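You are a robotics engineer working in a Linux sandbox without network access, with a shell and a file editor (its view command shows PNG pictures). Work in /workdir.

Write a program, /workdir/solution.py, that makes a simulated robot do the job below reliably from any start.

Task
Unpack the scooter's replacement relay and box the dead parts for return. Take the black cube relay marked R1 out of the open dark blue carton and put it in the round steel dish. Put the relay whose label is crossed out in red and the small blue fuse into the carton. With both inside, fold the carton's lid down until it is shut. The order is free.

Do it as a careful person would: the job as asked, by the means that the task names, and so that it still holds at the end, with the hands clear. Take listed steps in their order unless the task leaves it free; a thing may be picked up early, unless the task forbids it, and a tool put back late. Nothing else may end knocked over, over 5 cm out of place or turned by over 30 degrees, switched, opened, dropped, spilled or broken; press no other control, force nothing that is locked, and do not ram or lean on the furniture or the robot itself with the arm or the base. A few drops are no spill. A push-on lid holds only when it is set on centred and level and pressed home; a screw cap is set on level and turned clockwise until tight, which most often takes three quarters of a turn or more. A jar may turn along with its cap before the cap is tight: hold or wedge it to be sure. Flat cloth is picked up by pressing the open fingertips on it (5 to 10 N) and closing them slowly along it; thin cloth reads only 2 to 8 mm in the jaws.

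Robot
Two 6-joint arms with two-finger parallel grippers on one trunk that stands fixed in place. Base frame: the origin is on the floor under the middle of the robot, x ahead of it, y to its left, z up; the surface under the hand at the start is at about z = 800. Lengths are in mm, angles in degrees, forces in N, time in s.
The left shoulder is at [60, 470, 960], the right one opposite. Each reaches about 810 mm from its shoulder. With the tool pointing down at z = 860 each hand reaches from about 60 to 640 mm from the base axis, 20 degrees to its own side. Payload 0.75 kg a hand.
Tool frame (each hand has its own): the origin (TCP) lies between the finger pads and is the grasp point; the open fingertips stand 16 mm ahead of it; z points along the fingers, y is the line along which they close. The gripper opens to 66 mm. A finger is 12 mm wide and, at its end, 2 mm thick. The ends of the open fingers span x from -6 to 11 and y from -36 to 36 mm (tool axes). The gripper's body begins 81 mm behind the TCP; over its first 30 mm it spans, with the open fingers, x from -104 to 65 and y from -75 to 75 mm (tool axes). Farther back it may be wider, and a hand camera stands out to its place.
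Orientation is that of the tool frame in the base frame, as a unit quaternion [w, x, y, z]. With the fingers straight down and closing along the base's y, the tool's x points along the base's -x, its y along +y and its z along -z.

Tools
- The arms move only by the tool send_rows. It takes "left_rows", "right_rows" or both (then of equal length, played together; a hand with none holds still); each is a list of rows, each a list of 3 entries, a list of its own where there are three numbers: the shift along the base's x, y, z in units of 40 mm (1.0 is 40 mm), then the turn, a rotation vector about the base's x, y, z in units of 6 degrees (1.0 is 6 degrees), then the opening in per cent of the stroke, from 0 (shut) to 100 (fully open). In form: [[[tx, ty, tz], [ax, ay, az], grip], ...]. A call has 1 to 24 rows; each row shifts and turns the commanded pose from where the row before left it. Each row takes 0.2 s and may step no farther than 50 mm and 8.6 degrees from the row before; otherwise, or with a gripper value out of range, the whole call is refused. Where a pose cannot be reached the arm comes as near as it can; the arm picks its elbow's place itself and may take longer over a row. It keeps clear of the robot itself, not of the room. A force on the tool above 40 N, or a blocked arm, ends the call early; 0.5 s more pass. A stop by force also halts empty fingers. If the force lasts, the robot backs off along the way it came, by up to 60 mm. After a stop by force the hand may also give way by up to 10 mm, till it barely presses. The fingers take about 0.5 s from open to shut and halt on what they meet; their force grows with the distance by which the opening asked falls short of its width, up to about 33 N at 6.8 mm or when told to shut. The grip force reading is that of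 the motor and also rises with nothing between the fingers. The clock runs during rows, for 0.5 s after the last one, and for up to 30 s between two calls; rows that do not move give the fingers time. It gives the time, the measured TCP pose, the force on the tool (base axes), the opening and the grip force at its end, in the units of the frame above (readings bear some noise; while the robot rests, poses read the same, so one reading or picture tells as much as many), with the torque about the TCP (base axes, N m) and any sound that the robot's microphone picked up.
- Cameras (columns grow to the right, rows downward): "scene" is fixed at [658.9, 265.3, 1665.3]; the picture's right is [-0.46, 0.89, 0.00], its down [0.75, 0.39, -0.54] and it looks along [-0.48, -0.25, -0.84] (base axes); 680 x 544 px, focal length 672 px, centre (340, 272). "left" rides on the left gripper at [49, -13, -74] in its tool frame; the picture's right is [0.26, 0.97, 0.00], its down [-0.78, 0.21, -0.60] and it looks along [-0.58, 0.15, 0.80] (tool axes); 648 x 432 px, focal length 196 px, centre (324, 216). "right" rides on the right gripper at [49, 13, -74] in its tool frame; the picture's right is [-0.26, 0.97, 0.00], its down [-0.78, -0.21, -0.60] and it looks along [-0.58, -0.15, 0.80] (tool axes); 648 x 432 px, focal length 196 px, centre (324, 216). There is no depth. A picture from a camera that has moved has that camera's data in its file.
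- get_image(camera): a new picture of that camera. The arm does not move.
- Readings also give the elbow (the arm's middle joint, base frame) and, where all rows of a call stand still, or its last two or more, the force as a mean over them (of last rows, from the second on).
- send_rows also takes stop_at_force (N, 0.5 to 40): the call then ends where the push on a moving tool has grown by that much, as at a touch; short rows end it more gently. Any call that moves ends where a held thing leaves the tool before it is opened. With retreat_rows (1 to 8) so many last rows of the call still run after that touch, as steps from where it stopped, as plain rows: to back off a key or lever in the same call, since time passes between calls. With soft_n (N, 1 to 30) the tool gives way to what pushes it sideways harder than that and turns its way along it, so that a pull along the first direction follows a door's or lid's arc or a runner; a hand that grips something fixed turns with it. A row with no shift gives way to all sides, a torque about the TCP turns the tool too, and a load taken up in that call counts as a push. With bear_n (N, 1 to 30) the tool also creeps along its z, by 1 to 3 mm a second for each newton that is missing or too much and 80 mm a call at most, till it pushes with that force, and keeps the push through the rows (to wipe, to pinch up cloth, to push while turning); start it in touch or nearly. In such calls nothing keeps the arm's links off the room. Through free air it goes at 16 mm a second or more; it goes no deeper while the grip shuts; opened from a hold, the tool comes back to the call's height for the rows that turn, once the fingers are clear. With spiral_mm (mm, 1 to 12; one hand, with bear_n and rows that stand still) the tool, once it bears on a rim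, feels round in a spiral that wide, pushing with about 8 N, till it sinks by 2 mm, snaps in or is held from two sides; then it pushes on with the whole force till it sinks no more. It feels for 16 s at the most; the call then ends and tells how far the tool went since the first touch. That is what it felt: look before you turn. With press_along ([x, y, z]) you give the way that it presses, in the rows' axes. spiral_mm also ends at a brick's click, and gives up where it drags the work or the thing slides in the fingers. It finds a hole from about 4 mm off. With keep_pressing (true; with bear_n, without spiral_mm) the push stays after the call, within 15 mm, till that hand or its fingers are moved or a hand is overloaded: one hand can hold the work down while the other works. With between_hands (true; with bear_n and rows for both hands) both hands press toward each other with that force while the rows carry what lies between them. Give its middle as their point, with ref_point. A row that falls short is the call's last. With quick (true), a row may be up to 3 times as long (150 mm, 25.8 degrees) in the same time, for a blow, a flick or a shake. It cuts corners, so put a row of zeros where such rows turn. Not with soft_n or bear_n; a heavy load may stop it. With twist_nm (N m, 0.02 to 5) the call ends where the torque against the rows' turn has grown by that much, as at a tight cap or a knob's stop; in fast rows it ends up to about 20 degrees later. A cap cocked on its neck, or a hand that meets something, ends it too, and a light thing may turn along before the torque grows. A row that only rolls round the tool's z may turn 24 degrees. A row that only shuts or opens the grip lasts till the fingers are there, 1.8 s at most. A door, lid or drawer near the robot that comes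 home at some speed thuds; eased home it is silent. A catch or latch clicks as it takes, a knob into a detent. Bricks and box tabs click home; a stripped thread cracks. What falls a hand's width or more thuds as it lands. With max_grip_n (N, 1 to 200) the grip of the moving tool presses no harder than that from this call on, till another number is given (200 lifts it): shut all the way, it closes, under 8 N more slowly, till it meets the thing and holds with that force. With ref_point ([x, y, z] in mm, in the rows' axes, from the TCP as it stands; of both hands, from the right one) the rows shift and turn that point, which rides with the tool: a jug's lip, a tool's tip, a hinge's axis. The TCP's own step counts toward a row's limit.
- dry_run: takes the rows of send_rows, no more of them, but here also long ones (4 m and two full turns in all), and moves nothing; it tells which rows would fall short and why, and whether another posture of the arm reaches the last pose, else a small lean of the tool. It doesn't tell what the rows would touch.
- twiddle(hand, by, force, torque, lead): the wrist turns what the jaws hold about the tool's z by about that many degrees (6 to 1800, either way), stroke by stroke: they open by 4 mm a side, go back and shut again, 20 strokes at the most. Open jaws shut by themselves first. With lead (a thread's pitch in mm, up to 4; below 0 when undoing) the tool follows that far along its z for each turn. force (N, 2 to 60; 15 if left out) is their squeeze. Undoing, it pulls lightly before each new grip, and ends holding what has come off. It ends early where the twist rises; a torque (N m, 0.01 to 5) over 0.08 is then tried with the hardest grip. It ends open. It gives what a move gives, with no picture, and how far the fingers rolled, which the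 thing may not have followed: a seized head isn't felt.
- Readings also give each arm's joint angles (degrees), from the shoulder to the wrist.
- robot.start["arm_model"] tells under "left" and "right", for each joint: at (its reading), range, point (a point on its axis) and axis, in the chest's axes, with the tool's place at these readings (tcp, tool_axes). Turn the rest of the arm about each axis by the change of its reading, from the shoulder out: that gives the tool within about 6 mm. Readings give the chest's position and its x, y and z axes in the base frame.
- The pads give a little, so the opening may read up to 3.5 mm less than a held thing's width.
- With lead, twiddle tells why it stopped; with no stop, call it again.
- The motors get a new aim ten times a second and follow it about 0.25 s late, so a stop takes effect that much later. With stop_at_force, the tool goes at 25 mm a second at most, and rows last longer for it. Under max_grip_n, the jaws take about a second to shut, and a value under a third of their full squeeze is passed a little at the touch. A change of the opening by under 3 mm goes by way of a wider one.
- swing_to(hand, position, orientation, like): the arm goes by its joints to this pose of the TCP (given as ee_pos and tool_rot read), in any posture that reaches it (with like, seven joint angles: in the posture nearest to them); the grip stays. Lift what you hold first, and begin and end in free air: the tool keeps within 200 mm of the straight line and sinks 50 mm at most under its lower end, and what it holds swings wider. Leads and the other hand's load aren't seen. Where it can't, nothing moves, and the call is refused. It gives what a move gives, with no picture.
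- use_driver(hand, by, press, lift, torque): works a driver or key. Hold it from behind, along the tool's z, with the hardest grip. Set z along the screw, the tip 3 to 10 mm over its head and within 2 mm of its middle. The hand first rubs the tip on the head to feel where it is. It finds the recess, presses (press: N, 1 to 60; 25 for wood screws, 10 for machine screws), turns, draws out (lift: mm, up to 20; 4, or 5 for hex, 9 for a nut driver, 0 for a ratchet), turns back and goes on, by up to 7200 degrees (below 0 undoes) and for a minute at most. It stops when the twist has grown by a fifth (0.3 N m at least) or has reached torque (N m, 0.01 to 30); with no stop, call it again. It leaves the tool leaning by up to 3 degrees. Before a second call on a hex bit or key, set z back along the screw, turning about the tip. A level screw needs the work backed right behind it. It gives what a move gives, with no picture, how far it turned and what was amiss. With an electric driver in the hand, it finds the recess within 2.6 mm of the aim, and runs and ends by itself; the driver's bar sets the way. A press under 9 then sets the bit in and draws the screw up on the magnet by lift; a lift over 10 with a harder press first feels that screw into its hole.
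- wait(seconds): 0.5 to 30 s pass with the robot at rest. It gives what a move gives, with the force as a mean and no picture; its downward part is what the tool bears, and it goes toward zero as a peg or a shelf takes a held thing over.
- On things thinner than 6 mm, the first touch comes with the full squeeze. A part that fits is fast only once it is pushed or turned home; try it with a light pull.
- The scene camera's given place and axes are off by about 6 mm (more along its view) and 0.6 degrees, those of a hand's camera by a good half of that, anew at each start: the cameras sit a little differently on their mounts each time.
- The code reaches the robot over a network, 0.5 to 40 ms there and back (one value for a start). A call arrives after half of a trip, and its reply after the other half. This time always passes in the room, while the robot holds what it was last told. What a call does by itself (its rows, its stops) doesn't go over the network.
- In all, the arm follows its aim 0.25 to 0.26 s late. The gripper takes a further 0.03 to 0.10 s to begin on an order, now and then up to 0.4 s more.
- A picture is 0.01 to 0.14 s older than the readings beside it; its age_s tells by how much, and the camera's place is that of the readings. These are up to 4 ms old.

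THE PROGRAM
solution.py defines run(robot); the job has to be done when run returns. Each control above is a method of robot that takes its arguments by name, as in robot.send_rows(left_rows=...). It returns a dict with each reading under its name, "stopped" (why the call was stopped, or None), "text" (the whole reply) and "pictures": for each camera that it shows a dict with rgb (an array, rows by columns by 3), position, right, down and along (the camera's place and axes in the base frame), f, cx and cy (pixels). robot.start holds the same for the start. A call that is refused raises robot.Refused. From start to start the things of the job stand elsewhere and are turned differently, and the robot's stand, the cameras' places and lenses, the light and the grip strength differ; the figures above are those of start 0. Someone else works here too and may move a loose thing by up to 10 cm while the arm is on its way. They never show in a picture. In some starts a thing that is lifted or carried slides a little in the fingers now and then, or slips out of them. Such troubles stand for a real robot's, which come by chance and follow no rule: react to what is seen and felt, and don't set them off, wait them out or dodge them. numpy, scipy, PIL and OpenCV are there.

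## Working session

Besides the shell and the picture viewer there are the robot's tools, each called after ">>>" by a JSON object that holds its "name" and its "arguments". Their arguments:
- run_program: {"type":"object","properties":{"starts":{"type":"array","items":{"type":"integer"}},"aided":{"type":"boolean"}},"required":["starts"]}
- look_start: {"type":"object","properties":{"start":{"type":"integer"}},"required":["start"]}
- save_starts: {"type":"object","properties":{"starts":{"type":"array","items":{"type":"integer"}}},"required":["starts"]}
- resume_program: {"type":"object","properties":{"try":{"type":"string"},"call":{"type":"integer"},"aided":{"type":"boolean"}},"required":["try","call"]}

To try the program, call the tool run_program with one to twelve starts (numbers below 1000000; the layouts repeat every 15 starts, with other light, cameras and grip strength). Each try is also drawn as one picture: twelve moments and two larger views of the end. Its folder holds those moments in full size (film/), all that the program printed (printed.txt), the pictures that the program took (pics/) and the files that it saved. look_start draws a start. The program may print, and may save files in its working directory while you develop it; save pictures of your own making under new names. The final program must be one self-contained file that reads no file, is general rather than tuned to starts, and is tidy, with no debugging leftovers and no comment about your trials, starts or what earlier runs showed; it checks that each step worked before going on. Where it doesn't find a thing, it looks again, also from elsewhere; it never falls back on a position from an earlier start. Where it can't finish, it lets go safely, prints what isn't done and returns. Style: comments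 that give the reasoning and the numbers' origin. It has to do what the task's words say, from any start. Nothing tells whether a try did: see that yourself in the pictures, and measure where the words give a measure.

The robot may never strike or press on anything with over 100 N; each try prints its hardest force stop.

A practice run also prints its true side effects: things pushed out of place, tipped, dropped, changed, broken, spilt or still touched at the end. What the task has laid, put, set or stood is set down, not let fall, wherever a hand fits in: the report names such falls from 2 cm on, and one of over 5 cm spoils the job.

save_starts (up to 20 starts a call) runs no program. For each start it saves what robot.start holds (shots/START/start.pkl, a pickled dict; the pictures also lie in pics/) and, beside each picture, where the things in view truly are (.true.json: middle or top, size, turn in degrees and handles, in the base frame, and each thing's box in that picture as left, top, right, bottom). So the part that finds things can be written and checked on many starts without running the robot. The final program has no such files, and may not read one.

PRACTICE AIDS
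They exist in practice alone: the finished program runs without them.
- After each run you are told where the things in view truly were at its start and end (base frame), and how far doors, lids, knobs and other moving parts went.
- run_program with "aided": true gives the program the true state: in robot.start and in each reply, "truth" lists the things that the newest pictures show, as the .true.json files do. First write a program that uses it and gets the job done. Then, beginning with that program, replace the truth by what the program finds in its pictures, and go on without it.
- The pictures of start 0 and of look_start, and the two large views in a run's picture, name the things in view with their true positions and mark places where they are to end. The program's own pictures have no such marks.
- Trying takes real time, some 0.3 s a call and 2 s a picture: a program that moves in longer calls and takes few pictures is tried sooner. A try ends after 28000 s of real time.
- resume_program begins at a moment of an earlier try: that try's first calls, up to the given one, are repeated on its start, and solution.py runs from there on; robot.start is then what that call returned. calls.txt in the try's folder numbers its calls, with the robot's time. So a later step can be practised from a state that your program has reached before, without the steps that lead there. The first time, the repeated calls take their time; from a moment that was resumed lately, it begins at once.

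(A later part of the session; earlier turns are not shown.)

```bash
cd /workdir && wc -l src/*.py && cat src/a_head.py src/b_vision.py
```

```text
  163 src/a_head.py
  475 src/b_vision.py
  177 src/c_arm.py
  131 src/d_plan.py
  409 src/e_job.py
 1355 total
"""Unpack relay R1 into the steel dish, box the crossed-out relay and the fuse, shut the carton.

The arms' readings are several degrees off, so each arm first calibrates itself by looking at the
carton and at its own fingers.  Everything is then found in pictures, looked at again just before
the hand gets there, and set down by touch.  Lengths are in mm, angles in degrees, forces in N.
"""
import functools
import itertools
from collections import Counter, namedtuple

import cv2
import numpy as np
from scipy.ndimage import map_coordinates
from scipy.optimize import least_squares
from scipy.spatial.transform import Rotation

TABLE = 800.0                        # height of the bench top
AREA = ((200, 640), (-440, 480))     # the part of the bench that the hands can work on (x, y)

# Sizes of the things of the job.
CARTON_HALF = (75.0, 95.0, 36.5)     # 150 deep, 190 wide, 73 high; the hinge is on the far side
CARTON_WALL, CARTON_FLOOR, LID_HEIGHT, LID_LENGTH = 3.0, 4.0, 74.0, 150.0
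LID_OPEN = 95.0                      # a first guess of the open lid's angle; it is then measured
DISH_RADIUS, DISH_HEIGHT, DISH_FLOOR = 51.0, 23.0, 3.0
RELAY_HALF = np.array([14.25, 15.25, 14.0])   # the black body ...
RELAY_PINS = 11.0                             # ... and the pins that it stands on
FUSE_SIZE = (12.0, 19.0, 5.0)                 # the blue body, lying flat ...
FUSE_BLADES = 6.5                             # ... and the blades that stand out along its x

NEW_RELAY, DEAD_RELAY, FUSE, LID = "relay R1", "crossed-out relay", "blue fuse", "lid"
# The fuse goes in before the dead relay: the fingers have to reach the carton's floor with it,
# while the relay can be set down beside it from higher up.
PARTS = (NEW_RELAY, FUSE, DEAD_RELAY)
UP = np.array([0.0, 0.0, 1.0])

STROKE = 66.0
TIP = np.array([3.0, 0.0, 16.5])     # the middle between the fingers' ends, in the tool frame
JAW_ROOM = 8.0                       # between each open finger and the part
TRAVEL_HEIGHT = TABLE + 140          # a carried relay's pins then clear the carton's rim by 30 mm


# ---------------------------------------------------------------------------------- geometry

def rot(vector):
    """Rotation matrix of a rotation vector in degrees."""
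    return cv2.Rodrigues(np.radians(np.asarray(vector, float)))[0]


def rotvec(matrix):
    return np.degrees(Rotation.from_matrix(matrix).as_rotvec())


def unit(v):
    return v / np.maximum(np.linalg.norm(v, axis=-1, keepdims=True), 1e-9)


def wrap(angle, period=360.0):
    return (angle + period / 2) % period - period / 2


def ramp(value, zero, one):
    """A soft threshold: 0 at `zero`, 1 at `one`."""
    return np.clip((value - zero) / (one - zero), 0.0, 1.0)


def grid(*axes):
    """All combinations of the axes' values, one to a row."""
    return np.stack(np.meshgrid(*axes, indexing="ij"), -1).reshape(-1, len(axes)).astype(float)


def span(half, step):
    return np.arange(-half, half + step / 2, step)


def around(point, half):
    """A square on the bench round the point, as far as the hands can work there."""
    middle = np.clip(point[:2], *np.transpose(AREA))
    return [(max(low, c - half), min(high, c + half)) for (low, high), c in zip(AREA, middle)]


def lay_out(points, poses):
    """The points (n, 3) turned about z and shifted for each pose (x, y, yaw): (poses, n, 3)."""
    c, s = np.cos(np.radians(poses[:, 2:3])), np.sin(np.radians(poses[:, 2:3]))
    x, y, z = points.T
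    return np.stack([poses[:, 0:1] + c * x - s * y, poses[:, 1:2] + s * x + c * y, z + 0 * c], -1)


@functools.lru_cache(None)
def box_edges(half, step):
    """Points along the edges of a box round the origin, and the edges' directions there."""
    points, directions = [], []
    for k in range(3):
        n = int(2 * half[k] / step)
        for a, b in itertools.product((-1, 1), repeat=2):
            edge = np.c_[(np.arange(n) + 0.5) / max(n, 1) * 2 - 1, np.full(n, a), np.full(n, b)]
            points.append(np.roll(edge, k, axis=1) * half)
            directions.append(np.tile(np.eye(3)[k], (n, 1)))
    return np.concatenate(points), np.concatenate(directions)


class Box(namedtuple("Box", "middle axes half")):
    @classmethod
    def between(cls, low, high):
        low, high = np.array(low, float), np.array(high, float)
        return cls((low + high) / 2, np.eye(3), tuple((high - low) / 2))

    def distance(self, points):
        out = np.maximum(np.abs((points - self.middle) @ self.axes) - self.half, 0)
        return np.sqrt(out ** 2 @ np.ones(3))

    def hit_by(self, origin, rays):
        start, way = (origin - self.middle) @ self.axes, rays @ self.axes + 1e-12
        a, b = (-start - self.half) / way, (-start + self.half) / way
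        return np.maximum(a, b).min(-1) > np.maximum(np.minimum(a, b).max(-1), 0)

    def edges(self, step):
        points, directions = box_edges(self.half, step)
        return self.middle + points @ self.axes.T, directions @ self.axes.T


class Carton(namedtuple("Carton", "x y yaw lid")):
    """The carton's place; its own x points to the hinge, and `lid` is 0 when shut."""

    def at(self, x, y, z):
        return np.array([self.x, self.y, TABLE]) + rot(self.yaw * UP) @ (x, y, z)

    def local(self, point):
        return (np.asarray(point) - self.at(0, 0, 0)) @ rot(self.yaw * UP)

    def holds(self, point):
        return bool(np.all(np.abs(self.local(point)[:2]) < CARTON_HALF[:2]))

    def lid_box(self):
        axes = rot(self.yaw * UP) @ rot([0, self.lid, 0])
        hinge = self.at(CARTON_HALF[0], 0, LID_HEIGHT)
        return Box(hinge - axes[:, 0] * LID_LENGTH / 2, axes, (LID_LENGTH / 2, CARTON_HALF[1], 1.0))

    def outside(self):
        """The carton as a picture shows it: one block and the lid."""
        return [Box(self.at(0, 0, CARTON_HALF[2]), rot(self.yaw * UP), CARTON_HALF), self.lid_box()]

    def walls(self):
        (a, b, h), t, axes = CARTON_HALF, CARTON_WALL / 2, rot(self.yaw * UP)
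        return ([Box(self.at(s * (a - t), 0, h), axes, (t, b, h)) for s in (-1, 1)]
                + [Box(self.at(0, s * (b - t), h), axes, (a, t, h)) for s in (-1, 1)]
                + [self.lid_box()])

    def edges(self, step=6):
        return [np.concatenate(part) for part in zip(*(box.edges(step) for box in self.outside()))]


class Thing(namedtuple("Thing", "name foot yaw posture score")):
    """A relay or the fuse: `foot` is the point of its support under the middle of its body."""

    def box(self):
        """The room that it takes; on which side the fuse has its blades isn't known."""
        pins = RELAY_PINS if self.posture == "lying" else 0.0
        size = (np.add(FUSE_SIZE, (2 * FUSE_BLADES, 0, 0)) if self.name == FUSE
                else np.r_[2 * RELAY_HALF[:2] + (pins, 0), relay_height(self.posture)])
        axes = rot(self.yaw * UP)
        return Box(self.foot + axes @ (-pins / 2, 0, size[2] / 2), axes, tuple(size / 2))


# ---------------------------------------------------------------------------------- pictures

class View:
    """A picture with its camera.  Colours are taken relative to the bench's wood, which is in
    every picture; that takes out the camera's brightness and colour cast."""

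    def __init__(self, picture):
        self.given_place = np.array(picture["position"], float)
        self.given_axes = Rotation.from_matrix(
            np.c_[picture["right"], picture["down"], picture["along"]]).as_matrix()
        self.place, self.axes = self.given_place, self.given_axes
        self.f = picture["f"]
        self.centre = np.array([picture["cx"], picture["cy"]]) - 0.5
        # The 6 grey levels keep the grain of dark parts out of the colour ratios.
        log = np.log(cv2.GaussianBlur(np.asarray(picture["rgb"], np.float32), (0, 0), 0.6) + 6)
        r, g, b = log.transpose(2, 0, 1)
        brown = ((r - b > 0.12) & (r - g > 0.02) & (r - g < 0.45) & (g - b > 0.04)
                 & (g > np.log(70)) & (r < np.log(252)))   # neither in deep shade nor overexposed
        log -= np.median(log[brown], 0) if brown.sum() > 500 else np.log([200, 170, 145])
        # light: 0 on wood, under -1 on the carton and the fingers.
        # blue: 0 on wood, 0.4 on grey or black, 0.6 to 1 on the carton, over 1 on the fuse.
        self.light, self.blue = log.mean(2), log[..., 2] - log[..., 0]
        self.rgb = np.exp(log)
        self.wood = (ramp(np.abs(self.blue), 0.28, 0.18) * ramp(self.light, -1.2, -0.9)
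                     * ramp(np.abs(log[..., 0] - log[..., 1]), 0.14, 0.08))
        self.card = ramp(self.blue, 0.52, 0.68) * ramp(self.light, -0.4, -0.7)
        # In the shade the carton's walls are too dark to have a colour, and the lid may gleam.
        shade = ramp(self.light, -1.0, -1.3) * ramp(self.blue, 0.25, 0.35)
        self.maybe_card = np.max([self.card, shade, ramp(self.blue, 0.7, 0.85)], 0)

    def correct(self, error):
        """Apply a fixed camera's error: a turn and a shift."""
        self.axes, self.place = rot(error[:3]) @ self.given_axes, self.given_place + error[3:]

    def project(self, points):
        q = (points - self.place) @ self.axes
        return q[..., :2] / np.maximum(q[..., 2:], 1e-3) * self.f + self.centre

    def rays(self, pixels):
        flat = (pixels - self.centre) / self.f
        return np.concatenate([flat, np.ones_like(flat[..., :1])], -1) @ self.axes.T

    def on_level(self, pixels, z):
        """Where the pixels' rays meet the level plane at height z."""
        rays = self.rays(pixels)
        return self.place + rays * (z - self.place[2]) / np.minimum(rays[..., 2:], -1e-3)

    def shows(self, pixels, margin=2):
        return np.all((pixels > margin) & (pixels < 2 * self.centre - margin), -1)

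    def grain(self, point):
        """The size of a pixel at that point, in mm."""
        return np.maximum((point - self.place) @ self.axes[:, 2], 30.0) / self.f

    def ring(self, point, radius):
        """The pixels of a circle round the point that faces the camera."""
        turn = np.radians(np.arange(0, 360, 15))
        return self.project(point + radius * np.c_[np.cos(turn), np.sin(turn)] @ self.axes[:, :2].T)

    def normals(self, points, directions):
        """The points' pixels, and there the unit vectors across the lines through them."""
        pixels = self.project(points)
        along = unit(self.project(points + directions) - pixels)
        return pixels, np.c_[along[:, 1], -along[:, 0]]

    def find_edges(self, pixels, normals, inside, reach):
        """Search up to `reach` pixels along each normal for the step from a dark thing, where the
        map `inside` is 1, out to something bright.  Gives which were found, and where."""
        steps = span(reach + 4, 0.5)
        line = pixels[:, None] + normals[:, None] * steps[:, None]
        light, inner = sample(self.light, line), sample(inside, line)
        outer = ramp(light, -1.0, -0.7) * ramp(sample(self.blue, line), 0.6, 0.4)
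        # The two sides are judged 3 and 4 px from the step, beyond the blur; the slope over 2 px.
        slope = np.exp(light[:, 10:-6]) - np.exp(light[:, 6:-10])
        steps = steps[8:-8]
        score = (np.minimum(inner[:, :-16], inner[:, 2:-14]) * np.minimum(outer[:, 16:], outer[:, 14:-2])
                 * slope * np.exp(-0.5 * (steps / reach) ** 2))
        rows, best = np.arange(len(pixels)), score[:, 1:-1].argmax(1) + 1
        a, b, c = (slope[rows, best + k] for k in (-1, 0, 1))
        peak = steps[best] + 0.5 * np.clip(0.5 * (a - c) / np.minimum(a - 2 * b + c, -1e-6), -1, 1)
        return score[rows, best] > 0.08, pixels + normals * peak[:, None]


class HandView(View):
    """A hand camera's picture, with the arm's readings at that moment."""

    def __init__(self, picture, reading):
        super().__init__(picture)
        self.reading = reading
        self.maybe_card = self.card   # the fingers are as dark as the shaded walls
        self.correct(np.zeros(12))

    def correct(self, error):
        """Apply an arm's error: six joint offsets, then the camera's turn and shift on the hand."""
        r = self.reading
        self.tcp, self.tool = r.corrected(error)
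        self.axes = self.tool @ rot(error[6:9]) @ r.tool.T @ self.given_axes
        self.place = self.tcp + self.tool @ (r.tool.T @ (self.given_place - r.tcp) + error[9:])

    def finger_edges(self):
        points, directions = finger_outline(round(self.reading.width))
        return self.tcp + points @ self.tool.T, directions @ self.tool.T


def sample(image, pixels):
    """The image's values at the pixels, 0 outside it."""
    if image.ndim == 3:
        return np.stack([sample(image[..., k], pixels) for k in range(image.shape[2])], -1)
    return map_coordinates(image, [pixels[..., 1], pixels[..., 0]], order=1)


@functools.lru_cache(None)
def finger_outline(width):
    """Points on the edges of the fingers that the hand's camera sees against the bench, and their
    directions (tool frame): the back edge, the tip and the outer front edge.  The corners were
    triangulated from hand pictures at several openings."""
    points, directions = [], []
    for a, b, n in (((-25.5, 6.7, -50), (-1.6, 0.1, 16.5), 16), ((-1.6, 0.1, 16.5), (7.9, 0.1, 16.5), 5),
                    ((7.9, 3.2, 16.5), (19.7, 26.6, -40), 16)):
        line = np.linspace(a, b, n + 2)[1:-1] + (0, width / 2, 0)
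        for side in (1, -1):
            points.append(line * (1, side, 1))
            directions.append(np.tile(unit(np.subtract(b, a)) * (side, 1, side), (n, 1)))
    return np.concatenate(points), np.concatenate(directions)


# ---------------------------------------------------------------------------------- the carton

def carton_outline(view, carton, slack=2 * CARTON_WALL):
    """Which of the carton's edge points lie on its outline in this view; their pixels, the outward
    normals, and the margin (`slack` in px) within which the outline has nothing else beside it."""
    points, directions = carton.edges()
    pixels, normals = view.normals(points, directions)
    margin = np.maximum(slack / view.grain(points), 4)[:, None]   # 4 px are beyond the blur
    covered = lambda off: np.any([box.hit_by(view.place, view.rays(pixels + off * normals))
                                  for box in carton.outside()], 0)
    ahead, lid = covered(0.3), carton.lid_box()
    # Seen edge-on, the lid is a sliver whose two sides can't be told apart.
    sliver = (lid.distance(points) < 0.1) & (np.abs(unit(points - view.place) @ lid.axes[:, 2]) < 0.15)
    index = np.flatnonzero((ahead != covered(-0.3)) & (ahead == covered(margin)) & (ahead != covered(-margin))
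                           & view.shows(pixels, 5) & ~sliver)
    return index, pixels[index], np.where(ahead[:, None], -normals, normals)[index], margin[index]


def match_carton(view, carton, reach):
    """Pairs the carton's outline with edges in the picture: indices, normals and found pixels."""
< truncated lines 317-374 >
....norm(poses - poses[0], axis=1) > 25]
    # The cameras may not be calibrated yet, so each view fits the guess by itself.
    return max(guesses, key=lambda guess: sum(carton_merit([view], fit_carton([view], guess, (16, 6)))
                                              for view in views))


def fit_carton(views, carton, reaches=(16, 8, 4, 3)):
    """Refine the carton's place in views whose cameras are known."""
    start = np.array(carton[:3])
    for reach in reaches:
        matches = [match_carton(view, carton, reach) for view in views]

        def errors(x):
            points = Carton(*x, carton.lid).edges()[0]
            edges = np.concatenate([edge_errors(view, points, m) for view, m in zip(views, matches)])
            return np.r_[soften(edges, reach), (x - start) / (10, 10, 4)]

        carton = Carton(*least_squares(errors, carton[:3]).x, carton.lid)
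    return carton


def fit_lid(views, carton):
    """The carton with the lid's angle that is best borne out."""
    return max((carton._replace(lid=angle) for angle in np.arange(0.0, 150, 5)),
               key=lambda guess: carton_merit(views, guess))


def calibrate(scene, views, carton, scene_error=None):
    """Fit the carton's place, the scene camera's error and one arm's error to the outlines of the
    carton and the fingers.  Gives the three, and leaves the views corrected.  A scene error that is
    known already is kept, so that both arms get the same coordinates."""
    # How far each may be off: the carton's guess; the scene camera (0.6 degrees, 6 mm); the joints
    # (the wrist's most); the hand camera (a good half of the scene camera's).
    spread = np.r_[30, 30, 8, 10, [0.6] * 3, [6] * 3, 1, 1, 1.5, 3, 3, 4, [0.35] * 3, [4] * 3]
    x = start = np.r_[carton, np.zeros(18)]
    if scene_error is not None:
        start[4:10], spread[4:10] = scene_error, spread[4:10] / 100

    def apply(x):
        scene.correct(x[4:10])
        for view in views:
            view.correct(x[10:])
        return Carton(*x[:4])

    for reach in (36, 28, 16, 8, 4, 3):   # 6 degrees of error are some 30 px
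        carton = apply(x)
        outlines = [match_carton(view, carton, reach) for view in [scene] + views]
        fingers = [match_fingers(view, min(reach, 16)) for view in views]

        def errors(x):
            points = apply(x).edges()[0]
            edges = ([edge_errors(view, points, m) for view, m in zip([scene] + views, outlines)]
                     + [edge_errors(view, view.finger_edges()[0], m) for view, m in zip(views, fingers)])
            return np.r_[soften(np.concatenate(edges), reach), 2 * (x - start) / spread]

        x = least_squares(errors, x, x_scale=spread, max_nfev=12).x
    return apply(x), x[4:10], x[10:]


# ---------------------------------------------------------------------------------- the dish

def find_dish(view, area):
    """The foot of the steel dish's middle, or None: a grey disc of the rim's size with wood round
    it.  Part of it may be hidden or outside the picture, but none of it may be wood."""
    steel = ramp(np.abs(view.blue - 0.4), 0.26, 0.16) * ramp(view.light, -1.3, -0.9)
    turn = np.radians(np.arange(0, 360, 10))
    ring = lambda r: np.c_[r * np.cos(turn), r * np.sin(turn), np.full(len(turn), TABLE + DISH_HEIGHT)]

    def best(places, slack):
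        look = lambda image, r: sample(image, view.project(ring(r) + places[:, None] * (1, 1, 0)))
        rim = look(steel, DISH_RADIUS - slack) * look(view.wood, DISH_RADIUS + slack) * look(steel, 38)
        score = rim.mean(1) - look(view.wood, DISH_RADIUS - slack).mean(1) - 2 * look(view.wood, 25).mean(1)
        return places[score.argmax()], score.max()

    place, score = best(grid(*(np.arange(*ends, 6) for ends in area), [TABLE]), 7)
    place, _ = best(place + grid(span(9, 1.5), span(9, 1.5), [0]), 2.5)
    return place if score > 0.33 else None


# ---------------------------------------------------------------------------------- the fuse

def fuse_patches(view, area, floor_at, posture):
    """The blue patches, scored by how well they match the fuse's size and lie alone.  The blue wire
    is too long, and the blue parts of the tester and the battery don't lie on wood or card."""
    if posture == "flat":
        (width, length, height), company = FUSE_SIZE, (0.15, 0.5)
        strength = (view.rgb[..., 2] - view.rgb[..., 0]) * ramp(view.blue, 0.65, 0.85)
    else:   # on its edge it is as dark as the carton, so it has to stand on bare wood
        (height, length, width), company = FUSE_SIZE, (0.6, 0.85)
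        strength = ramp(view.rgb[..., 2] / view.rgb[..., 1], 1.3, 1.8)
    _, labels, stats, middles = cv2.connectedComponentsWithStats((strength > 0.42).astype(np.uint8))
    for k in np.flatnonzero(stats[1:, cv2.CC_STAT_AREA] >= 12) + 1:
        floor = floor_at(view.on_level(middles[k], TABLE))
        rows, columns = np.nonzero(labels == k)
        # Half of the patch's full strength marks its true border, however blurred it is.
        core = strength[rows, columns] > 0.5 * np.percentile(strength[rows, columns], 90)
        pixels = np.c_[columns, rows][core].astype(float)
        points = view.on_level(pixels, floor + height / 2)
        middle = points.mean(0)
        if not (view.shows(pixels).all() and all(low < c < high for c, (low, high) in zip(middle, area))):
            continue
        spread, axes = np.linalg.eigh(np.cov(points[:, :2].T))
        short, long = np.sqrt(12 * np.maximum(spread, 1e-6))   # a strip of length l has variance l^2 / 12
        ground = view.light < -0.5 if floor > TABLE and posture == "flat" else view.wood
        alone = ramp(sample(ground, view.ring(middle, 22)).mean(), *company)
        # Seen aslant, its sides add some 2 mm to the top's outline.
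        misfit = np.hypot((long - length - 1.5) / 6, (short - width - 2) / 5.5)
        yaw = np.degrees(np.arctan2(axes[1, 0], axes[0, 0]))
        yield Thing(FUSE, np.r_[middle[:2], floor], yaw, posture, np.exp(-misfit ** 2) * alone)


def find_fuse(view, name, area, floor_at, may_have_tipped):
    for posture in ("flat", "on edge")[:1 + may_have_tipped]:
        best = max(fuse_patches(view, area, floor_at, posture), key=lambda thing: thing.score, default=None)
        if best and best.score > 0.35:
            return best
    return None


# ---------------------------------------------------------------------------------- the relays

@functools.lru_cache(None)
def label(name, face):
    """The print on a relay's top or side, at 4 px a mm round the face's middle, as two channels:
    white ink and red ink.  The boxes (left, top, right, bottom in mm) were measured in pictures."""
    ink = np.zeros((176, 176, 2), np.float32)
    pixel = lambda *mm: tuple(int(round(88 + 4 * v)) for v in mm)

    def write(text, box, weight):
        sheet = np.zeros((100, 400), np.uint8)
        cv2.putText(sheet, text, (20, 75), cv2.FONT_HERSHEY_SIMPLEX, 2, 255, weight)
        x, y, w, h = cv2.boundingRect(sheet)
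        left, top, right, bottom = pixel(*box)
        ink[top:bottom, left:right, 0] = cv2.resize(
            sheet[y:y + h, x:x + w], (right - left, bottom - top), interpolation=cv2.INTER_AREA) / 255

    def cross(top, bottom, weight):
        for side in (-1, 1):
            cv2.line(ink, pixel(10.2 * side, top), pixel(-10.2 * side, bottom), (0.15, 0.9), weight)

    number = "R1" if name == NEW_RELAY else "R3"
    if face == "top":
        write("RELAY", (-10.3, -11.6, 10.3, -7.1), 9)
        write("12V 40A", (-10.3, -4.4, 10.3, -0.6), 6)
        write(number, (-5.2, 7.1, 5.2, 13.1), 10)
        cv2.rectangle(ink, pixel(-9.4, 1.7), pixel(-2.0, 5.3), (0.8, 0), 2)
        cv2.polylines(ink, [np.array([pixel(0, 5.3), pixel(3, 5.3), pixel(8, 1.3)])], False, (0.8, 0), 2)
        if name == DEAD_RELAY:
            cross(-12.5, 6.0, 10)
    else:   # reads upright when the pins point up
        write(number, (-8.2, -7.4, 8.2, 3.1), 10)
        write("12V 40A", (-9.8, 6.9, 9.8, 10.4), 5)
        if name == DEAD_RELAY:
            cross(4.2, 10.6, 8)
    return ink


def blurred_label(name, face, blur):
    return cv2.GaussianBlur(label(name, face), (0, 0), 4 * blur)


# The body's attitude for each way of resting; a lying relay's pins point along its own -x.
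POSTURES = {"upright": np.eye(3), "lying": rot([0, 90, 0])}


def relay_height(posture):
    """Height of the body's upper face over the support."""
    return 2 * RELAY_HALF[2] + RELAY_PINS if posture == "upright" else RELAY_HALF[:2].sum()


def relay_faces(posture, floor):
    """The faces of a relay at the origin: which print each bears, its middle, and the print's right
    and down.  On a lying relay the top's print may be turned any of four ways; it is left out."""
    turn, (x, y, z) = POSTURES[posture], np.eye(3)
    middle = UP * (floor + relay_height(posture) - RELAY_HALF[2])
    faces = [("side", normal, np.cross(normal, z), z) for normal in (x, y, -x, -y)]
    faces += [("top" if posture == "upright" else None, z, x, -y), (None, -z, x, y)]
    return [(face, middle + turn @ (normal * RELAY_HALF), turn @ right, turn @ down)
            for face, normal, right, down in faces]


def ink_of(view, blur):
    """The picture as white ink and red ink; grey has 0.85 of the wood's ratio of red to green."""
    red, green = view.rgb[..., 0] / 0.85, view.rgb[..., 1]
    return cv2.GaussianBlur(np.dstack([green, red - green]), (0, 0), max(blur, 0.3))


def fit_relay(view, name, posture, pose, floor):
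    """Move a relay's pose (x, y, yaw) till its labels agree best with the picture; None if it is no
    such relay.  The score is the labels' correlation, each face weighted by the area that it shows."""
    grain = view.grain(np.r_[pose[:2], floor + 30])
    spots = grid(span(12.8, 1.6), span(12.8, 1.6))
    shown = []
    for face, middle, right, down in relay_faces(posture, floor):
        here, outside = lay_out(np.array([middle, middle + np.cross(down, right)]), pose[None])[0]
        area = (outside - here) @ unit(view.place - here)
        if area > 0.25:
            shown.append((face, area ** 2, middle + spots[:, :1] * right + spots[:, 1:] * down))
    # Glare lays a ramp of brightness over a face: only what is left beyond a plane is compared.
    plane = np.linalg.qr(np.c_[spots, np.ones(len(spots))])[0]
    detail = lambda values: values - plane @ (plane.T @ values)
    for step, blur in ((2.0, 1.4), (1.0, 1.0), (0.4, 0.6)):
        ink = ink_of(view, blur / grain)
        poses = pose + grid(span(2 * step, step), span(2 * step, step), span(6 * step, 3 * step))
        score, weights = np.zeros(len(poses)), 0.0
        for face, weight, points in shown:
            if face:
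                seen = detail(sample(ink, view.project(lay_out(points, poses))))
                drawn = detail(sample(blurred_label(name, face, np.hypot(blur, 0.9 * grain)), 87.5 + 4 * spots))
                # The added 0.02 of contrast keeps mere grain from correlating.
                size = np.sqrt(((seen ** 2).sum((1, 2)) + len(spots) * 0.02 ** 2) * (drawn ** 2).sum())
                score, weights = score + weight * (seen * drawn).sum((1, 2)) / size, weights + weight
        pose = poses[score.argmax()]
    thing = Thing(name, np.r_[pose[:2], floor], pose[2], posture, score.max() / max(weights, 0.3))
    faces = [view.project(lay_out(points, pose[None])[0]) for _, _, points in shown]
    return thing if faces and looks_genuine(view, thing, faces) else None


def looks_genuine(view, relay, faces):
    """Tests that a mere likeness of the print doesn't pass; `faces` are the pixels of its faces."""
    # The two labels are much alike but for the cross: the red ink comes to over 0.25 of the white
    # where there is one, and to under 0.1 elsewhere.
    ink = ink_of(view, 0.6 / view.grain(relay.foot))
    white, red = np.percentile(sample(ink, np.concatenate(faces)), 96, axis=0)
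    if (red > 0.17 * white) != (relay.name == DEAD_RELAY):
        return False
    if relay.posture == "upright":
        return True
    # The sides' print is so plain that the battery's may pass for it, or a slot in the gripper.  But
    # a relay has wood round it, and none in it; only the cross, when blurred, may look like wood.
    alone = relay.foot[2] > TABLE or sample(view.wood, view.ring(relay.box().middle, 30)).mean() > 0.33
    return alone and max(sample(view.wood, face).mean() for face in faces) < (0.7 if relay.name == DEAD_RELAY else 0.2)


def spot_relay(view, name, posture, area):
    """The few poses (x, y, yaw) at which such a relay is most likely.  The picture is laid flat at
    the height of its upper face and searched for that face's print at every turn."""
    xs, ys = (np.arange(*ends, 1.5) for ends in area)
    spots = grid(span(15, 1.5), span(15, 1.5))
    disc = (np.hypot(*spots.T) < 14.3).astype(np.float32).reshape(21, 21)
    sweep = lambda image, kernel: cv2.filter2D(image, -1, kernel, borderType=cv2.BORDER_REPLICATE)
    grain = 1.2 * (view.place[2] - TABLE - 35) / view.f   # mm a pixel, for a view a little aslant
    face, middle, right, down = max(relay_faces(posture, TABLE + 2), key=lambda face: face[1][2])
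    pixels = view.project(grid(xs, ys, middle[2:])).reshape(len(xs), len(ys), 2)
    flat = sample(ink_of(view, 1.2 / grain), pixels)
    spread = (sweep(flat ** 2, disc) - sweep(flat, disc) ** 2 / disc.sum()).sum(2)
    spread = np.sqrt(np.maximum(spread, 0) + disc.sum() * 0.03 ** 2)
    upper = blurred_label(name, face, np.hypot(1.2, 0.9 * grain))
    yaws, scores = np.arange(0, 360, 15), []
    for yaw in yaws:
        axes = rot(yaw * UP) @ np.c_[right, down]
        drawn = sample(upper, 87.5 + 4 * spots @ axes[:2]).reshape(21, 21, 2)
        drawn = (drawn - drawn[disc > 0].mean(0)) * disc[..., None]
        scores.append(sum(sweep(flat[..., k], drawn[..., k]) for k in (0, 1)) / np.linalg.norm(drawn))
    bare = ramp(sweep(sample(view.wood, pixels), disc) / disc.sum(), 0.55, 0.3)   # a label has no wood in it
    score, turn = np.max(scores, 0) / spread * bare * view.shows(pixels), np.argmax(scores, 0)
    for _ in range(4):
        i, j = np.unravel_index(score.argmax(), score.shape)
        if score[i, j] > 0.45:
            yield np.array([xs[i], ys[j], yaws[turn[i, j]]])
        score[max(i - 6, 0):i + 7, max(j - 6, 0):j + 7] = 0


def find_relay(view, name, area, floor_at, may_lie):
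    """The relay with this one's label, or None.  The side of an upright relay may pass for the upper
    face of one that lies, so upright comes first; other print on the bench scores up to 0.79."""
    for posture, least in (("upright", 0.74), ("lying", 0.81))[:1 + may_lie]:
        found = [fit_relay(view, name, posture, pose, floor_at(pose)) for pose in spot_relay(view, name, posture, area)]
        best = max(filter(None, found), key=lambda thing: thing.score, default=None)
        if best and best.score > least:
            return best
    return None
```

```bash
cd /workdir && sed -n 150,215p src/b_vision.py; cat src/c_arm.py src/d_plan.py
```

```text
def match_fingers(view, reach):
    pixels, normals = view.normals(*view.finger_edges())
    found, targets = view.find_edges(pixels, normals, (view.light < -0.8) * (1 - view.card), reach)
    return np.flatnonzero(found), normals[found], targets[found]


def edge_errors(view, points, match):
    index, normals, targets = match
    return ((view.project(points[index]) - targets) * normals).sum(1)


def carton_support(view, carton, slack=2 * CARTON_WALL):
    """How many outline points speak for this place of the carton, and how many against it: wood
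    inside the outline or card outside it.  Hidden ones count for neither."""
    _, pixels, normals, margin = carton_outline(view, carton, slack)
    inner, outer = pixels - margin * normals, pixels + margin * normals
    against = (sample(view.wood, inner) > 0.5) | (sample(view.card, outer) > 0.8)
    bright = (sample(view.light, outer) > -0.8) | (sample(view.wood, outer) > 0.5)
    support = (sample(view.maybe_card, inner) > 0.5) & bright & ~against
    return int(support.sum()), int(against.sum())


def carton_merit(views, carton):
    return sum(np.subtract(*carton_support(view, carton)) for view in views)


def carton_fits(views, carton, least=0, slack=2 * CARTON_WALL):
    """Do at least so many points speak for it, and in no view more than a few strays against it?"""
    counts = np.array([carton_support(view, carton, slack) for view in views])
    return counts[:, 0].sum() >= least and bool(np.all(counts[:, 1] <= 6 + 0.15 * counts[:, 0]))


def soften(errors, reach):
    """Edge errors under Cauchy's loss, so that stray edges count for little."""
    scale = max(reach / 6, 0.7)
    return np.sign(errors) * scale * np.sqrt(np.log1p((errors / scale) ** 2))


def guess_carton(views, lid):
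    """Search the bench for the place at which the carton's edges all fall on dark blue.  Of the
    best few, the one wins whose outline is best borne out."""
    points = Carton(0, 0, 0, lid).edges(18)[0]
    points[:, :2] *= 0.95   # a little inside the outline, so that a coarse step still scores
    maps = [cv2.GaussianBlur((view.card + view.maybe_card) / 2 - view.wood, (0, 0), 2) for view in views]

    def ranked(poses):
        laid = lay_out(points, poses)
        return poses[np.argsort(-sum(sample(m, view.project(laid)).sum(1) for m, view in zip(maps, views)))]

    poses, guesses = ranked(grid(np.arange(240, 580, 12), span(300, 12), span(40, 10))), []
    for _ in range(4):
        guesses.append(Carton(*ranked(poses[0] + grid(span(12, 4), span(12, 4), span(6, 3)))[0], lid))
        poses = poses[np.linalg.norm(poses - poses[0], axis=1) > 25]
    # The cameras may not be calibrated yet, so each view fits the guess by itself.
    return max(guesses, key=lambda guess: sum(carton_merit([view], fit_carton([view], guess, (16, 6)))
                                              for view in views))


def fit_carton(views, carton, reaches=(16, 8, 4, 3)):
    """Refine the carton's place in views whose cameras are known."""
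    start = np.array(carton[:3])
    for reach in reaches:
        matches = [match_carton(view, carton, reach) for view in views]

# ---------------------------------------------------------------------------------- the arms

class Setback(Exception):
    """A step did not work; the job goes on by looking at how things stand."""


# What a hand holds: where its foot is in the tool frame, and the grasp that took it.
Held = namedtuple("Held", "name foot grasp")


def attitude(heading, lean=0.0, side=0.0):
    """The tool pointing down with its x toward `heading`; the fingers then lean toward that
    heading by `lean` and to the left of it by `side`."""
    return rot(heading * UP) @ rot([side, 0, 0]) @ rot([0, -lean, 0]) @ np.diag([1.0, -1.0, -1.0])


class Reading:
    """What a reply tells about one arm."""

    def __init__(self, reply, side, model):
        w, x, y, z = reply[side + "_tool_rot"]
        self.tcp = np.array(reply[side + "_ee_pos"], float)
        self.tool = Rotation.from_quat([x, y, z, w]).as_matrix()
        self.width = float(reply[side + "_gripper_width"])
        self.lift = float(reply[side + "_force"][2])
        # Each joint's axis, and how far a degree about it moves the tool (joint 2 is a dummy).
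        turn, shift, axes, points = np.eye(3), np.array(reply["chest position"], float), [], []
        for j in (0, 1, 3, 4, 5, 6):
            axes.append(turn @ model["axis"][j])
            points.append(turn @ model["point"][j] + shift)
            step = rot(axes[-1] * (reply[side + "_joint angles"][j] - model["at"][j]))
            turn, shift = step @ turn, step @ (shift - points[-1]) + points[-1]
        self.joint_axes = np.array(axes)
        self.joint_levers = np.radians(np.cross(axes, self.tcp - np.array(points)))
        self.shoulder = points[1]

    def corrected(self, error):
        """The tool's true place and attitude, given the joints' offsets."""
        return self.tcp + error[:6] @ self.joint_levers, rot(error[:6] @ self.joint_axes) @ self.tool


class Arm:
    """One arm, moved in calibrated coordinates.  Its joints stick, by up to 20 mm at the tool, so
    every move is made from the measured pose and repeated until it has arrived."""

    def __init__(self, robot, side):
        self.robot, self.side, self.sign = robot, side, 1 if side == "left" else -1
        self.model = robot.start["arm_model"][side]
        self.reading = Reading(robot.start, side, self.model)
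        self.error, self.calibrated = np.zeros(12), False
        self.opening = self.reading.width
        self.held = None

    @property
    def tcp(self):
        return self.reading.corrected(self.error)[0]

    @property
    def tool(self):
        return self.reading.corrected(self.error)[1]

    def is_at(self, tcp, tool, within):
        return np.linalg.norm(tcp - self.tcp) < within and np.linalg.norm(rotvec(tool @ self.tool.T)) < 20

    def posture(self, tcp, tool):
        """For a pose, or many: the wrist's distance from the shoulder, its pitch and roll, and the
        arm's bearing.  The lengths are those of robot.start["arm_model"]."""
        upper, fore, hand = 306.0, 300.0, 200.0
        x, y, z = np.moveaxis(tool, -1, 0)
        way = tcp - hand * z - self.reading.shoulder
        reach, bearing = np.linalg.norm(way, axis=-1), np.arctan2(way[..., 1], way[..., 0])
        slope = np.arcsin(way[..., 2] / reach) - np.arccos(
            np.clip((reach ** 2 + fore ** 2 - upper ** 2) / (2 * fore * reach), -1, 1))
        forearm = np.stack([np.cos(slope) * np.cos(bearing), np.cos(slope) * np.sin(bearing), np.sin(slope)], -1)
        hinge = np.cross(forearm, z)
        return (reach, *np.degrees([np.arccos((forearm * z).sum(-1)),
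                                    np.arctan2((hinge * x).sum(-1), (hinge * y).sum(-1)), bearing]))

    def at_ease(self, tcp, turn, lean):
        """A pose near this place that is well within the arm's reach and the wrist's range: its
        heading is `turn` outward of the arm's bearing, at which the wrist's roll has its stop."""
        way = unit((tcp - self.reading.shoulder) * (1, 1, 0))
        tool = attitude(np.degrees(np.arctan2(way[1], way[0])) + self.sign * turn, lean)
        return tcp - way * max(self.posture(tcp, tool)[0] - 560, 0), tool

    def tilt_and_heading(self, tcp, tool):
        """An attitude as a tilt from the vertical and a heading.  The heading is counted on through
        the wrist's range, so that blending two of them never crosses the roll's stop."""
        axis = np.cross(-UP, tool[:, 2])
        tilt = unit(axis) * np.degrees(np.arctan2(np.linalg.norm(axis), -tool[2, 2]))
        x = rot(-tilt) @ tool[:, 0]
        _, _, roll, bearing = self.posture(tcp, tool)
        near = bearing - 180 - roll
        return np.r_[tilt, near + wrap(np.degrees(np.arctan2(x[1], x[0])) - near)]

    def path(self, start, end, step=30.0):
        """Poses from one pose to another, at most `step` and 8 degrees apart (a row may turn 8.6)."""
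        a, b = self.tilt_and_heading(*start), self.tilt_and_heading(*end)
        turn = np.linalg.norm((b - a)[:3]) + abs(b - a)[3]
        n = int(np.ceil(max(np.linalg.norm(end[0] - start[0]) / step, turn / 8, 1)))
        return [(tcp, rot(angles[:3]) @ attitude(angles[3]))
                for tcp, angles in zip(np.linspace(start[0], end[0], n + 1), np.linspace(a, b, n + 1))]

    def send(self, steps):
        """Play steps of (shift, turn); a force stop or a lost part is a setback."""
        rows = [[list(map(float, shift / 40)), list(map(float, turn / 6)),
                 float(np.clip(100 * self.opening / STROKE, 0, 100))] for shift, turn in steps]
        for first in range(0, len(rows), 24):
            reply = self.robot.send_rows(**{self.side + "_rows": rows[first:first + 24]})
            self.reading = Reading(reply, self.side, self.model)
            # A fuse that turns in the jaws is still 5 mm thick, less 1 mm for the pads.
            if self.held and self.reading.width < 2.5:
                name, self.held = self.held.name, None
                raise Setback(f"the {name} slipped out of the fingers")
            if reply["stopped"]:
                raise Setback(f"the {self.side} arm {reply['stopped']}")

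    def shift(self, way):
        self.send([(np.asarray(way, float), np.zeros(3))])

    def jaws(self, opening):
        self.opening = opening
        self.shift((0, 0, 0))

    def move(self, tcp, tool, within=6.0, step=30.0):
        """Go to a pose in a straight line; `within` None makes one attempt only."""
        for _ in range(6):
            poses = self.path((self.tcp, self.tool), (tcp, tool), step)
            self.send([(q - p, rotvec(b @ a.T)) for (p, a), (q, b) in zip(poses, poses[1:])])
            miss = np.linalg.norm(tcp - self.tcp)
            if within is None or miss < within:
                return
        if miss > within + 10:
            raise Setback(f"the {self.side} arm does not get there")

    def rise(self, z):
        """Straight up: the first 20 mm only reverse the joints' friction, so no other motion may
        be mixed in till the hand has come up."""
        for _ in range(5):
            if self.tcp[2] > z - 5:
                return
            n = int((z - self.tcp[2]) / 20) + 1
            self.send([(UP * (z + 5 - self.tcp[2]) / n, np.zeros(3))] * n)

    def lower(self, tcp, tool, beyond=0.0, fine=True):
        """Go down to a pose, and on by `beyond`, in steps that shrink to 2.5 mm.  Stops at a touch,
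        takes the push off again, and tells whether there was one.

        Friction alone reads about 6 N, and the hand stalls for a while when a joint reverses.  So a
        touch is this: the hand stays behind its steps, and the force has grown over that of sliding
        by 3.5 N; by twice that where no touch is expected yet."""
        sliding, behind = 8.0, 0.0
        for _ in range(60):
            height = self.tcp[2]
            if height < tcp[2] - beyond + (1.2 if fine else 3):
                break
            left = height - tcp[2]
            step = np.clip(0.35 * left, 2.5, 10) if fine else np.clip(left, 4, 12)
            # Sideways errors are taken out on the way, but not where that could drag the thing.
            steer = 0.6 if (left > 8 or not fine) and behind < 2 else 0.0
            self.send([(np.r_[steer * (tcp - self.tcp)[:2], -step],
                        steer * np.clip(rotvec(tool @ self.tool.T), -4, 4))])
            sunk = height - self.tcp[2]
            behind = max(behind + step - sunk, 0.0)
            if behind > 3 and sunk < 0.7 * step and self.reading.lift > sliding + (7 if left > 5 else 3.5):
                self.shift(UP * (behind + 7))   # 7 mm more stay within the friction: it doesn't lift
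                return True
            if sunk > 0.7 * step:
                sliding, behind = np.clip(self.reading.lift, 6, 10), 0.0
        return False

    def picture(self):
        view = HandView(self.robot.get_image(camera=self.side)["pictures"][self.side], self.reading)
        view.correct(self.error)
        return view


# ---------------------------------------------------------------------------------- planning

# How a hand takes a thing or sets it down, and what speaks against that.
Plan = namedtuple("Plan", "cost tcp tool lean opening")


@functools.lru_cache(None)
def hand_points(opening):
    """Points on the hand's outside (tool frame), measured in pictures of it, and across the gap
    between the fingertips: no wall may come in there along with the part."""
    points = [TIP + grid((-5, 5), span(opening / 2, 4), [0])]
    for z in np.arange(TIP[2], -81, -6.0):   # the fingers grow wider and thicker up to z = -55
        back, front, thick = (np.interp(z, (-55, TIP[2]), ends) for ends in ((-27, -2), (31, 8), (32, 3)))
        points.append(grid(np.linspace(back, front, 4),
                           np.outer((-1, 1), opening / 2 + np.linspace(0, thick, 3)).ravel(), [z]))
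    for low, high in (((-32, -75, -111), (32, 75, -81)),     # the rail
                      ((-110, -28, -150), (-32, 28, -81)),   # the mount behind it
                      ((32, -25, -95), (65, 25, -72)),       # the camera
                      ((-40, -40, -235), (40, 40, -111))):   # the wrist
        box = Box.between(low, high)
        points.append(np.r_[box.edges(10)[0], grid(*zip(low, high))])
    return np.concatenate(points)


def clearance(tcps, tool, opening, obstacles, held_foot=None):
    """The least distance from the hand, and from what it holds, to the obstacles."""
    points = hand_points(round(opening)) @ tool.T
    if held_foot is not None:
        points = np.r_[points, tool @ held_foot + grid(span(12, 6), span(12, 6), (2, 20))]
    points = (points + np.reshape(tcps, (-1, 1, 3))).reshape(-1, 3)
    return min(box.distance(points).min() for box in obstacles)


def hover(tcp):
    return tcp * (1, 1, 0) + UP * TRAVEL_HEIGHT


def strain(arm, tcp, tool, limit):
    """What the arm has against these poses; infinite where it can't take them.  It is straight at
    606 mm and sticks ever harder on the way there, which counts from `limit` on.  The wrist's stops
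    are at 126 and 175 degrees, less what the calibration adds."""
    reach, pitch, roll, _ = arm.posture(tcp, tool)
    turn = np.abs(roll - arm.posture(arm.tcp, arm.tool)[2])
    return np.where((reach < 592) & (pitch < 118) & (np.abs(roll) < 166),
                    (np.maximum(reach - limit, 0) / 20) ** 2 + turn / 240, np.inf)


def ranked(arm, plans, obstacles, held_foot=None):
    """The plans that can be carried out, best first.  Each one's cost grows by the arm's strain and,
    worked out only when its turn comes, by any lack of room on the way down."""
    costs, tcps, tools, _, openings = map(np.array, zip(*plans))
    costs = costs + strain(arm, tcps, tools, 530) + strain(arm, hover(tcps), tools, 560)
    ready = []
    for k in np.argsort(costs)[:np.isfinite(costs).sum()]:
        while ready and ready[0].cost <= costs[k]:
            yield ready.pop(0)
        room = clearance(np.linspace(tcps[k], hover(tcps[k]), 4), tools[k], openings[k], obstacles, held_foot)
        if room > 2:
            ready.append(plans[k]._replace(cost=costs[k] + (max(20 - room, 0) / 4) ** 2))
            ready.sort(key=lambda plan: plan.cost)
    yield from ready


def grasps(arm, thing, obstacles):
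    """The ways to take a thing from above, best first.  Leaning about the line along which it closes,
    the hand keeps its pads flat on the thing.  For want of room it may close askew or over the pins,
    or lean sideways till a finger's outside is upright; the thing then turns into the jaws."""
    box = thing.box()
    if thing.name == FUSE:   # with the fingertips on the support
        leans, sides, easy, point, pad = span(20, 5), [0], 8, thing.foot, TIP
    else:   # with the fingertips 20 mm down the body
        leans, sides, easy, point, pad = span(25, 5), span(21, 7), 15, box.middle + UP * (box.half[2] - 12), TIP - 8 * UP
    plans = []
    for turn, lean, side in itertools.product(range(0, 360, 15), leans, sides):
        tool = attitude(thing.yaw + turn, lean, side)
        square = turn % (90 if thing.posture == "upright" else 180) == 0
        cost = (lean / easy) ** 2 + (12 + abs(side) / 2 if side else 0) + (0 if square else 18 + abs(wrap(turn, 90)) / 3)
        width = 2 * np.abs(rot(turn * UP)[:, 1]) @ box.half
        # Leaning sideways, it stays 5 mm higher, for one of the fingertips then sinks by up to 8 mm.
        tcp = point + (5 * UP if side else 0) - tool @ pad
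        plans.append(Plan(cost, tcp, tool, lean, width + (2 if square else 1.3) * JAW_ROOM))
    return ranked(arm, plans, obstacles)


def holding(thing, grasp):
    """What the hand holds after this grasp.  The jaws centre the thing along their y."""
    return Held(thing.name, (thing.foot - grasp.tcp) @ grasp.tool * (1, 0, 1), grasp)


def placing(arm, held, spots, obstacles):
    """The best way to set a held thing down on one of the spots, or None.  With the lean that it
    was taken with, it stands as it stood; the flat fuse may be 10 degrees off that."""
    plans = []
    for heading, extra in itertools.product(range(-180, 180, 15), (0, 10) if held.name == FUSE else (0,)):
        tool = attitude(heading, held.grasp.lean + extra)
        plans += [held.grasp._replace(cost=extra / 10, tcp=spot - tool @ held.foot, tool=tool) for spot in spots]
    return next(ranked(arm, plans, obstacles, held.foot), None)


def transfer(arm, thing, spots, obstacles):
    """The grasp that is best together with the placing that its lean allows, or None."""
    ends, best = {}, None
    for grasp in grasps(arm, thing, obstacles):
        if best and grasp.cost >= best.cost:
            break
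        if grasp.lean not in ends:
            ends[grasp.lean] = placing(arm, holding(thing, grasp), spots, obstacles)
        if ends[grasp.lean] and (not best or grasp.cost + ends[grasp.lean].cost < best.cost):
            best = grasp._replace(cost=grasp.cost + ends[grasp.lean].cost)
    return best


def route(arm, end, carton):
    """Poses that lead to `end`: straight if there is room, else round the front of the lid."""
    start = (arm.tcp, arm.tool)
    room = lambda pose: clearance(*pose, arm.reading.width, carton.walls(), arm.held.foot if arm.held else None)
    enough = min(30, room(start) - 3, room(end) - 3)
    stops = [np.r_[carton.at(x, y, 0)[:2], max(start[0][2], end[0][2])]
             for x, y in ((-50, arm.sign * 220), (-70, arm.sign * 60), (130, arm.sign * 260))]
    routes = [[end]] + [[(stop, tool), end] for stop in stops for tool in (end[1], start[1])]
    routes += [[(a, start[1]), (b, end[1]), end] for a, b in itertools.product(stops, repeat=2)]
    rooms = []
    for poses in routes:
        rooms.append(min(room(pose) for a, b in zip([start] + poses, poses) for pose in arm.path(a, b, 12)))
        if rooms[-1] >= enough:
            break
    if max(rooms) < min(enough, 5):
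        raise Setback(f"there is no free way for the {arm.side} hand")
    return routes[int(np.argmax(rooms))]
```

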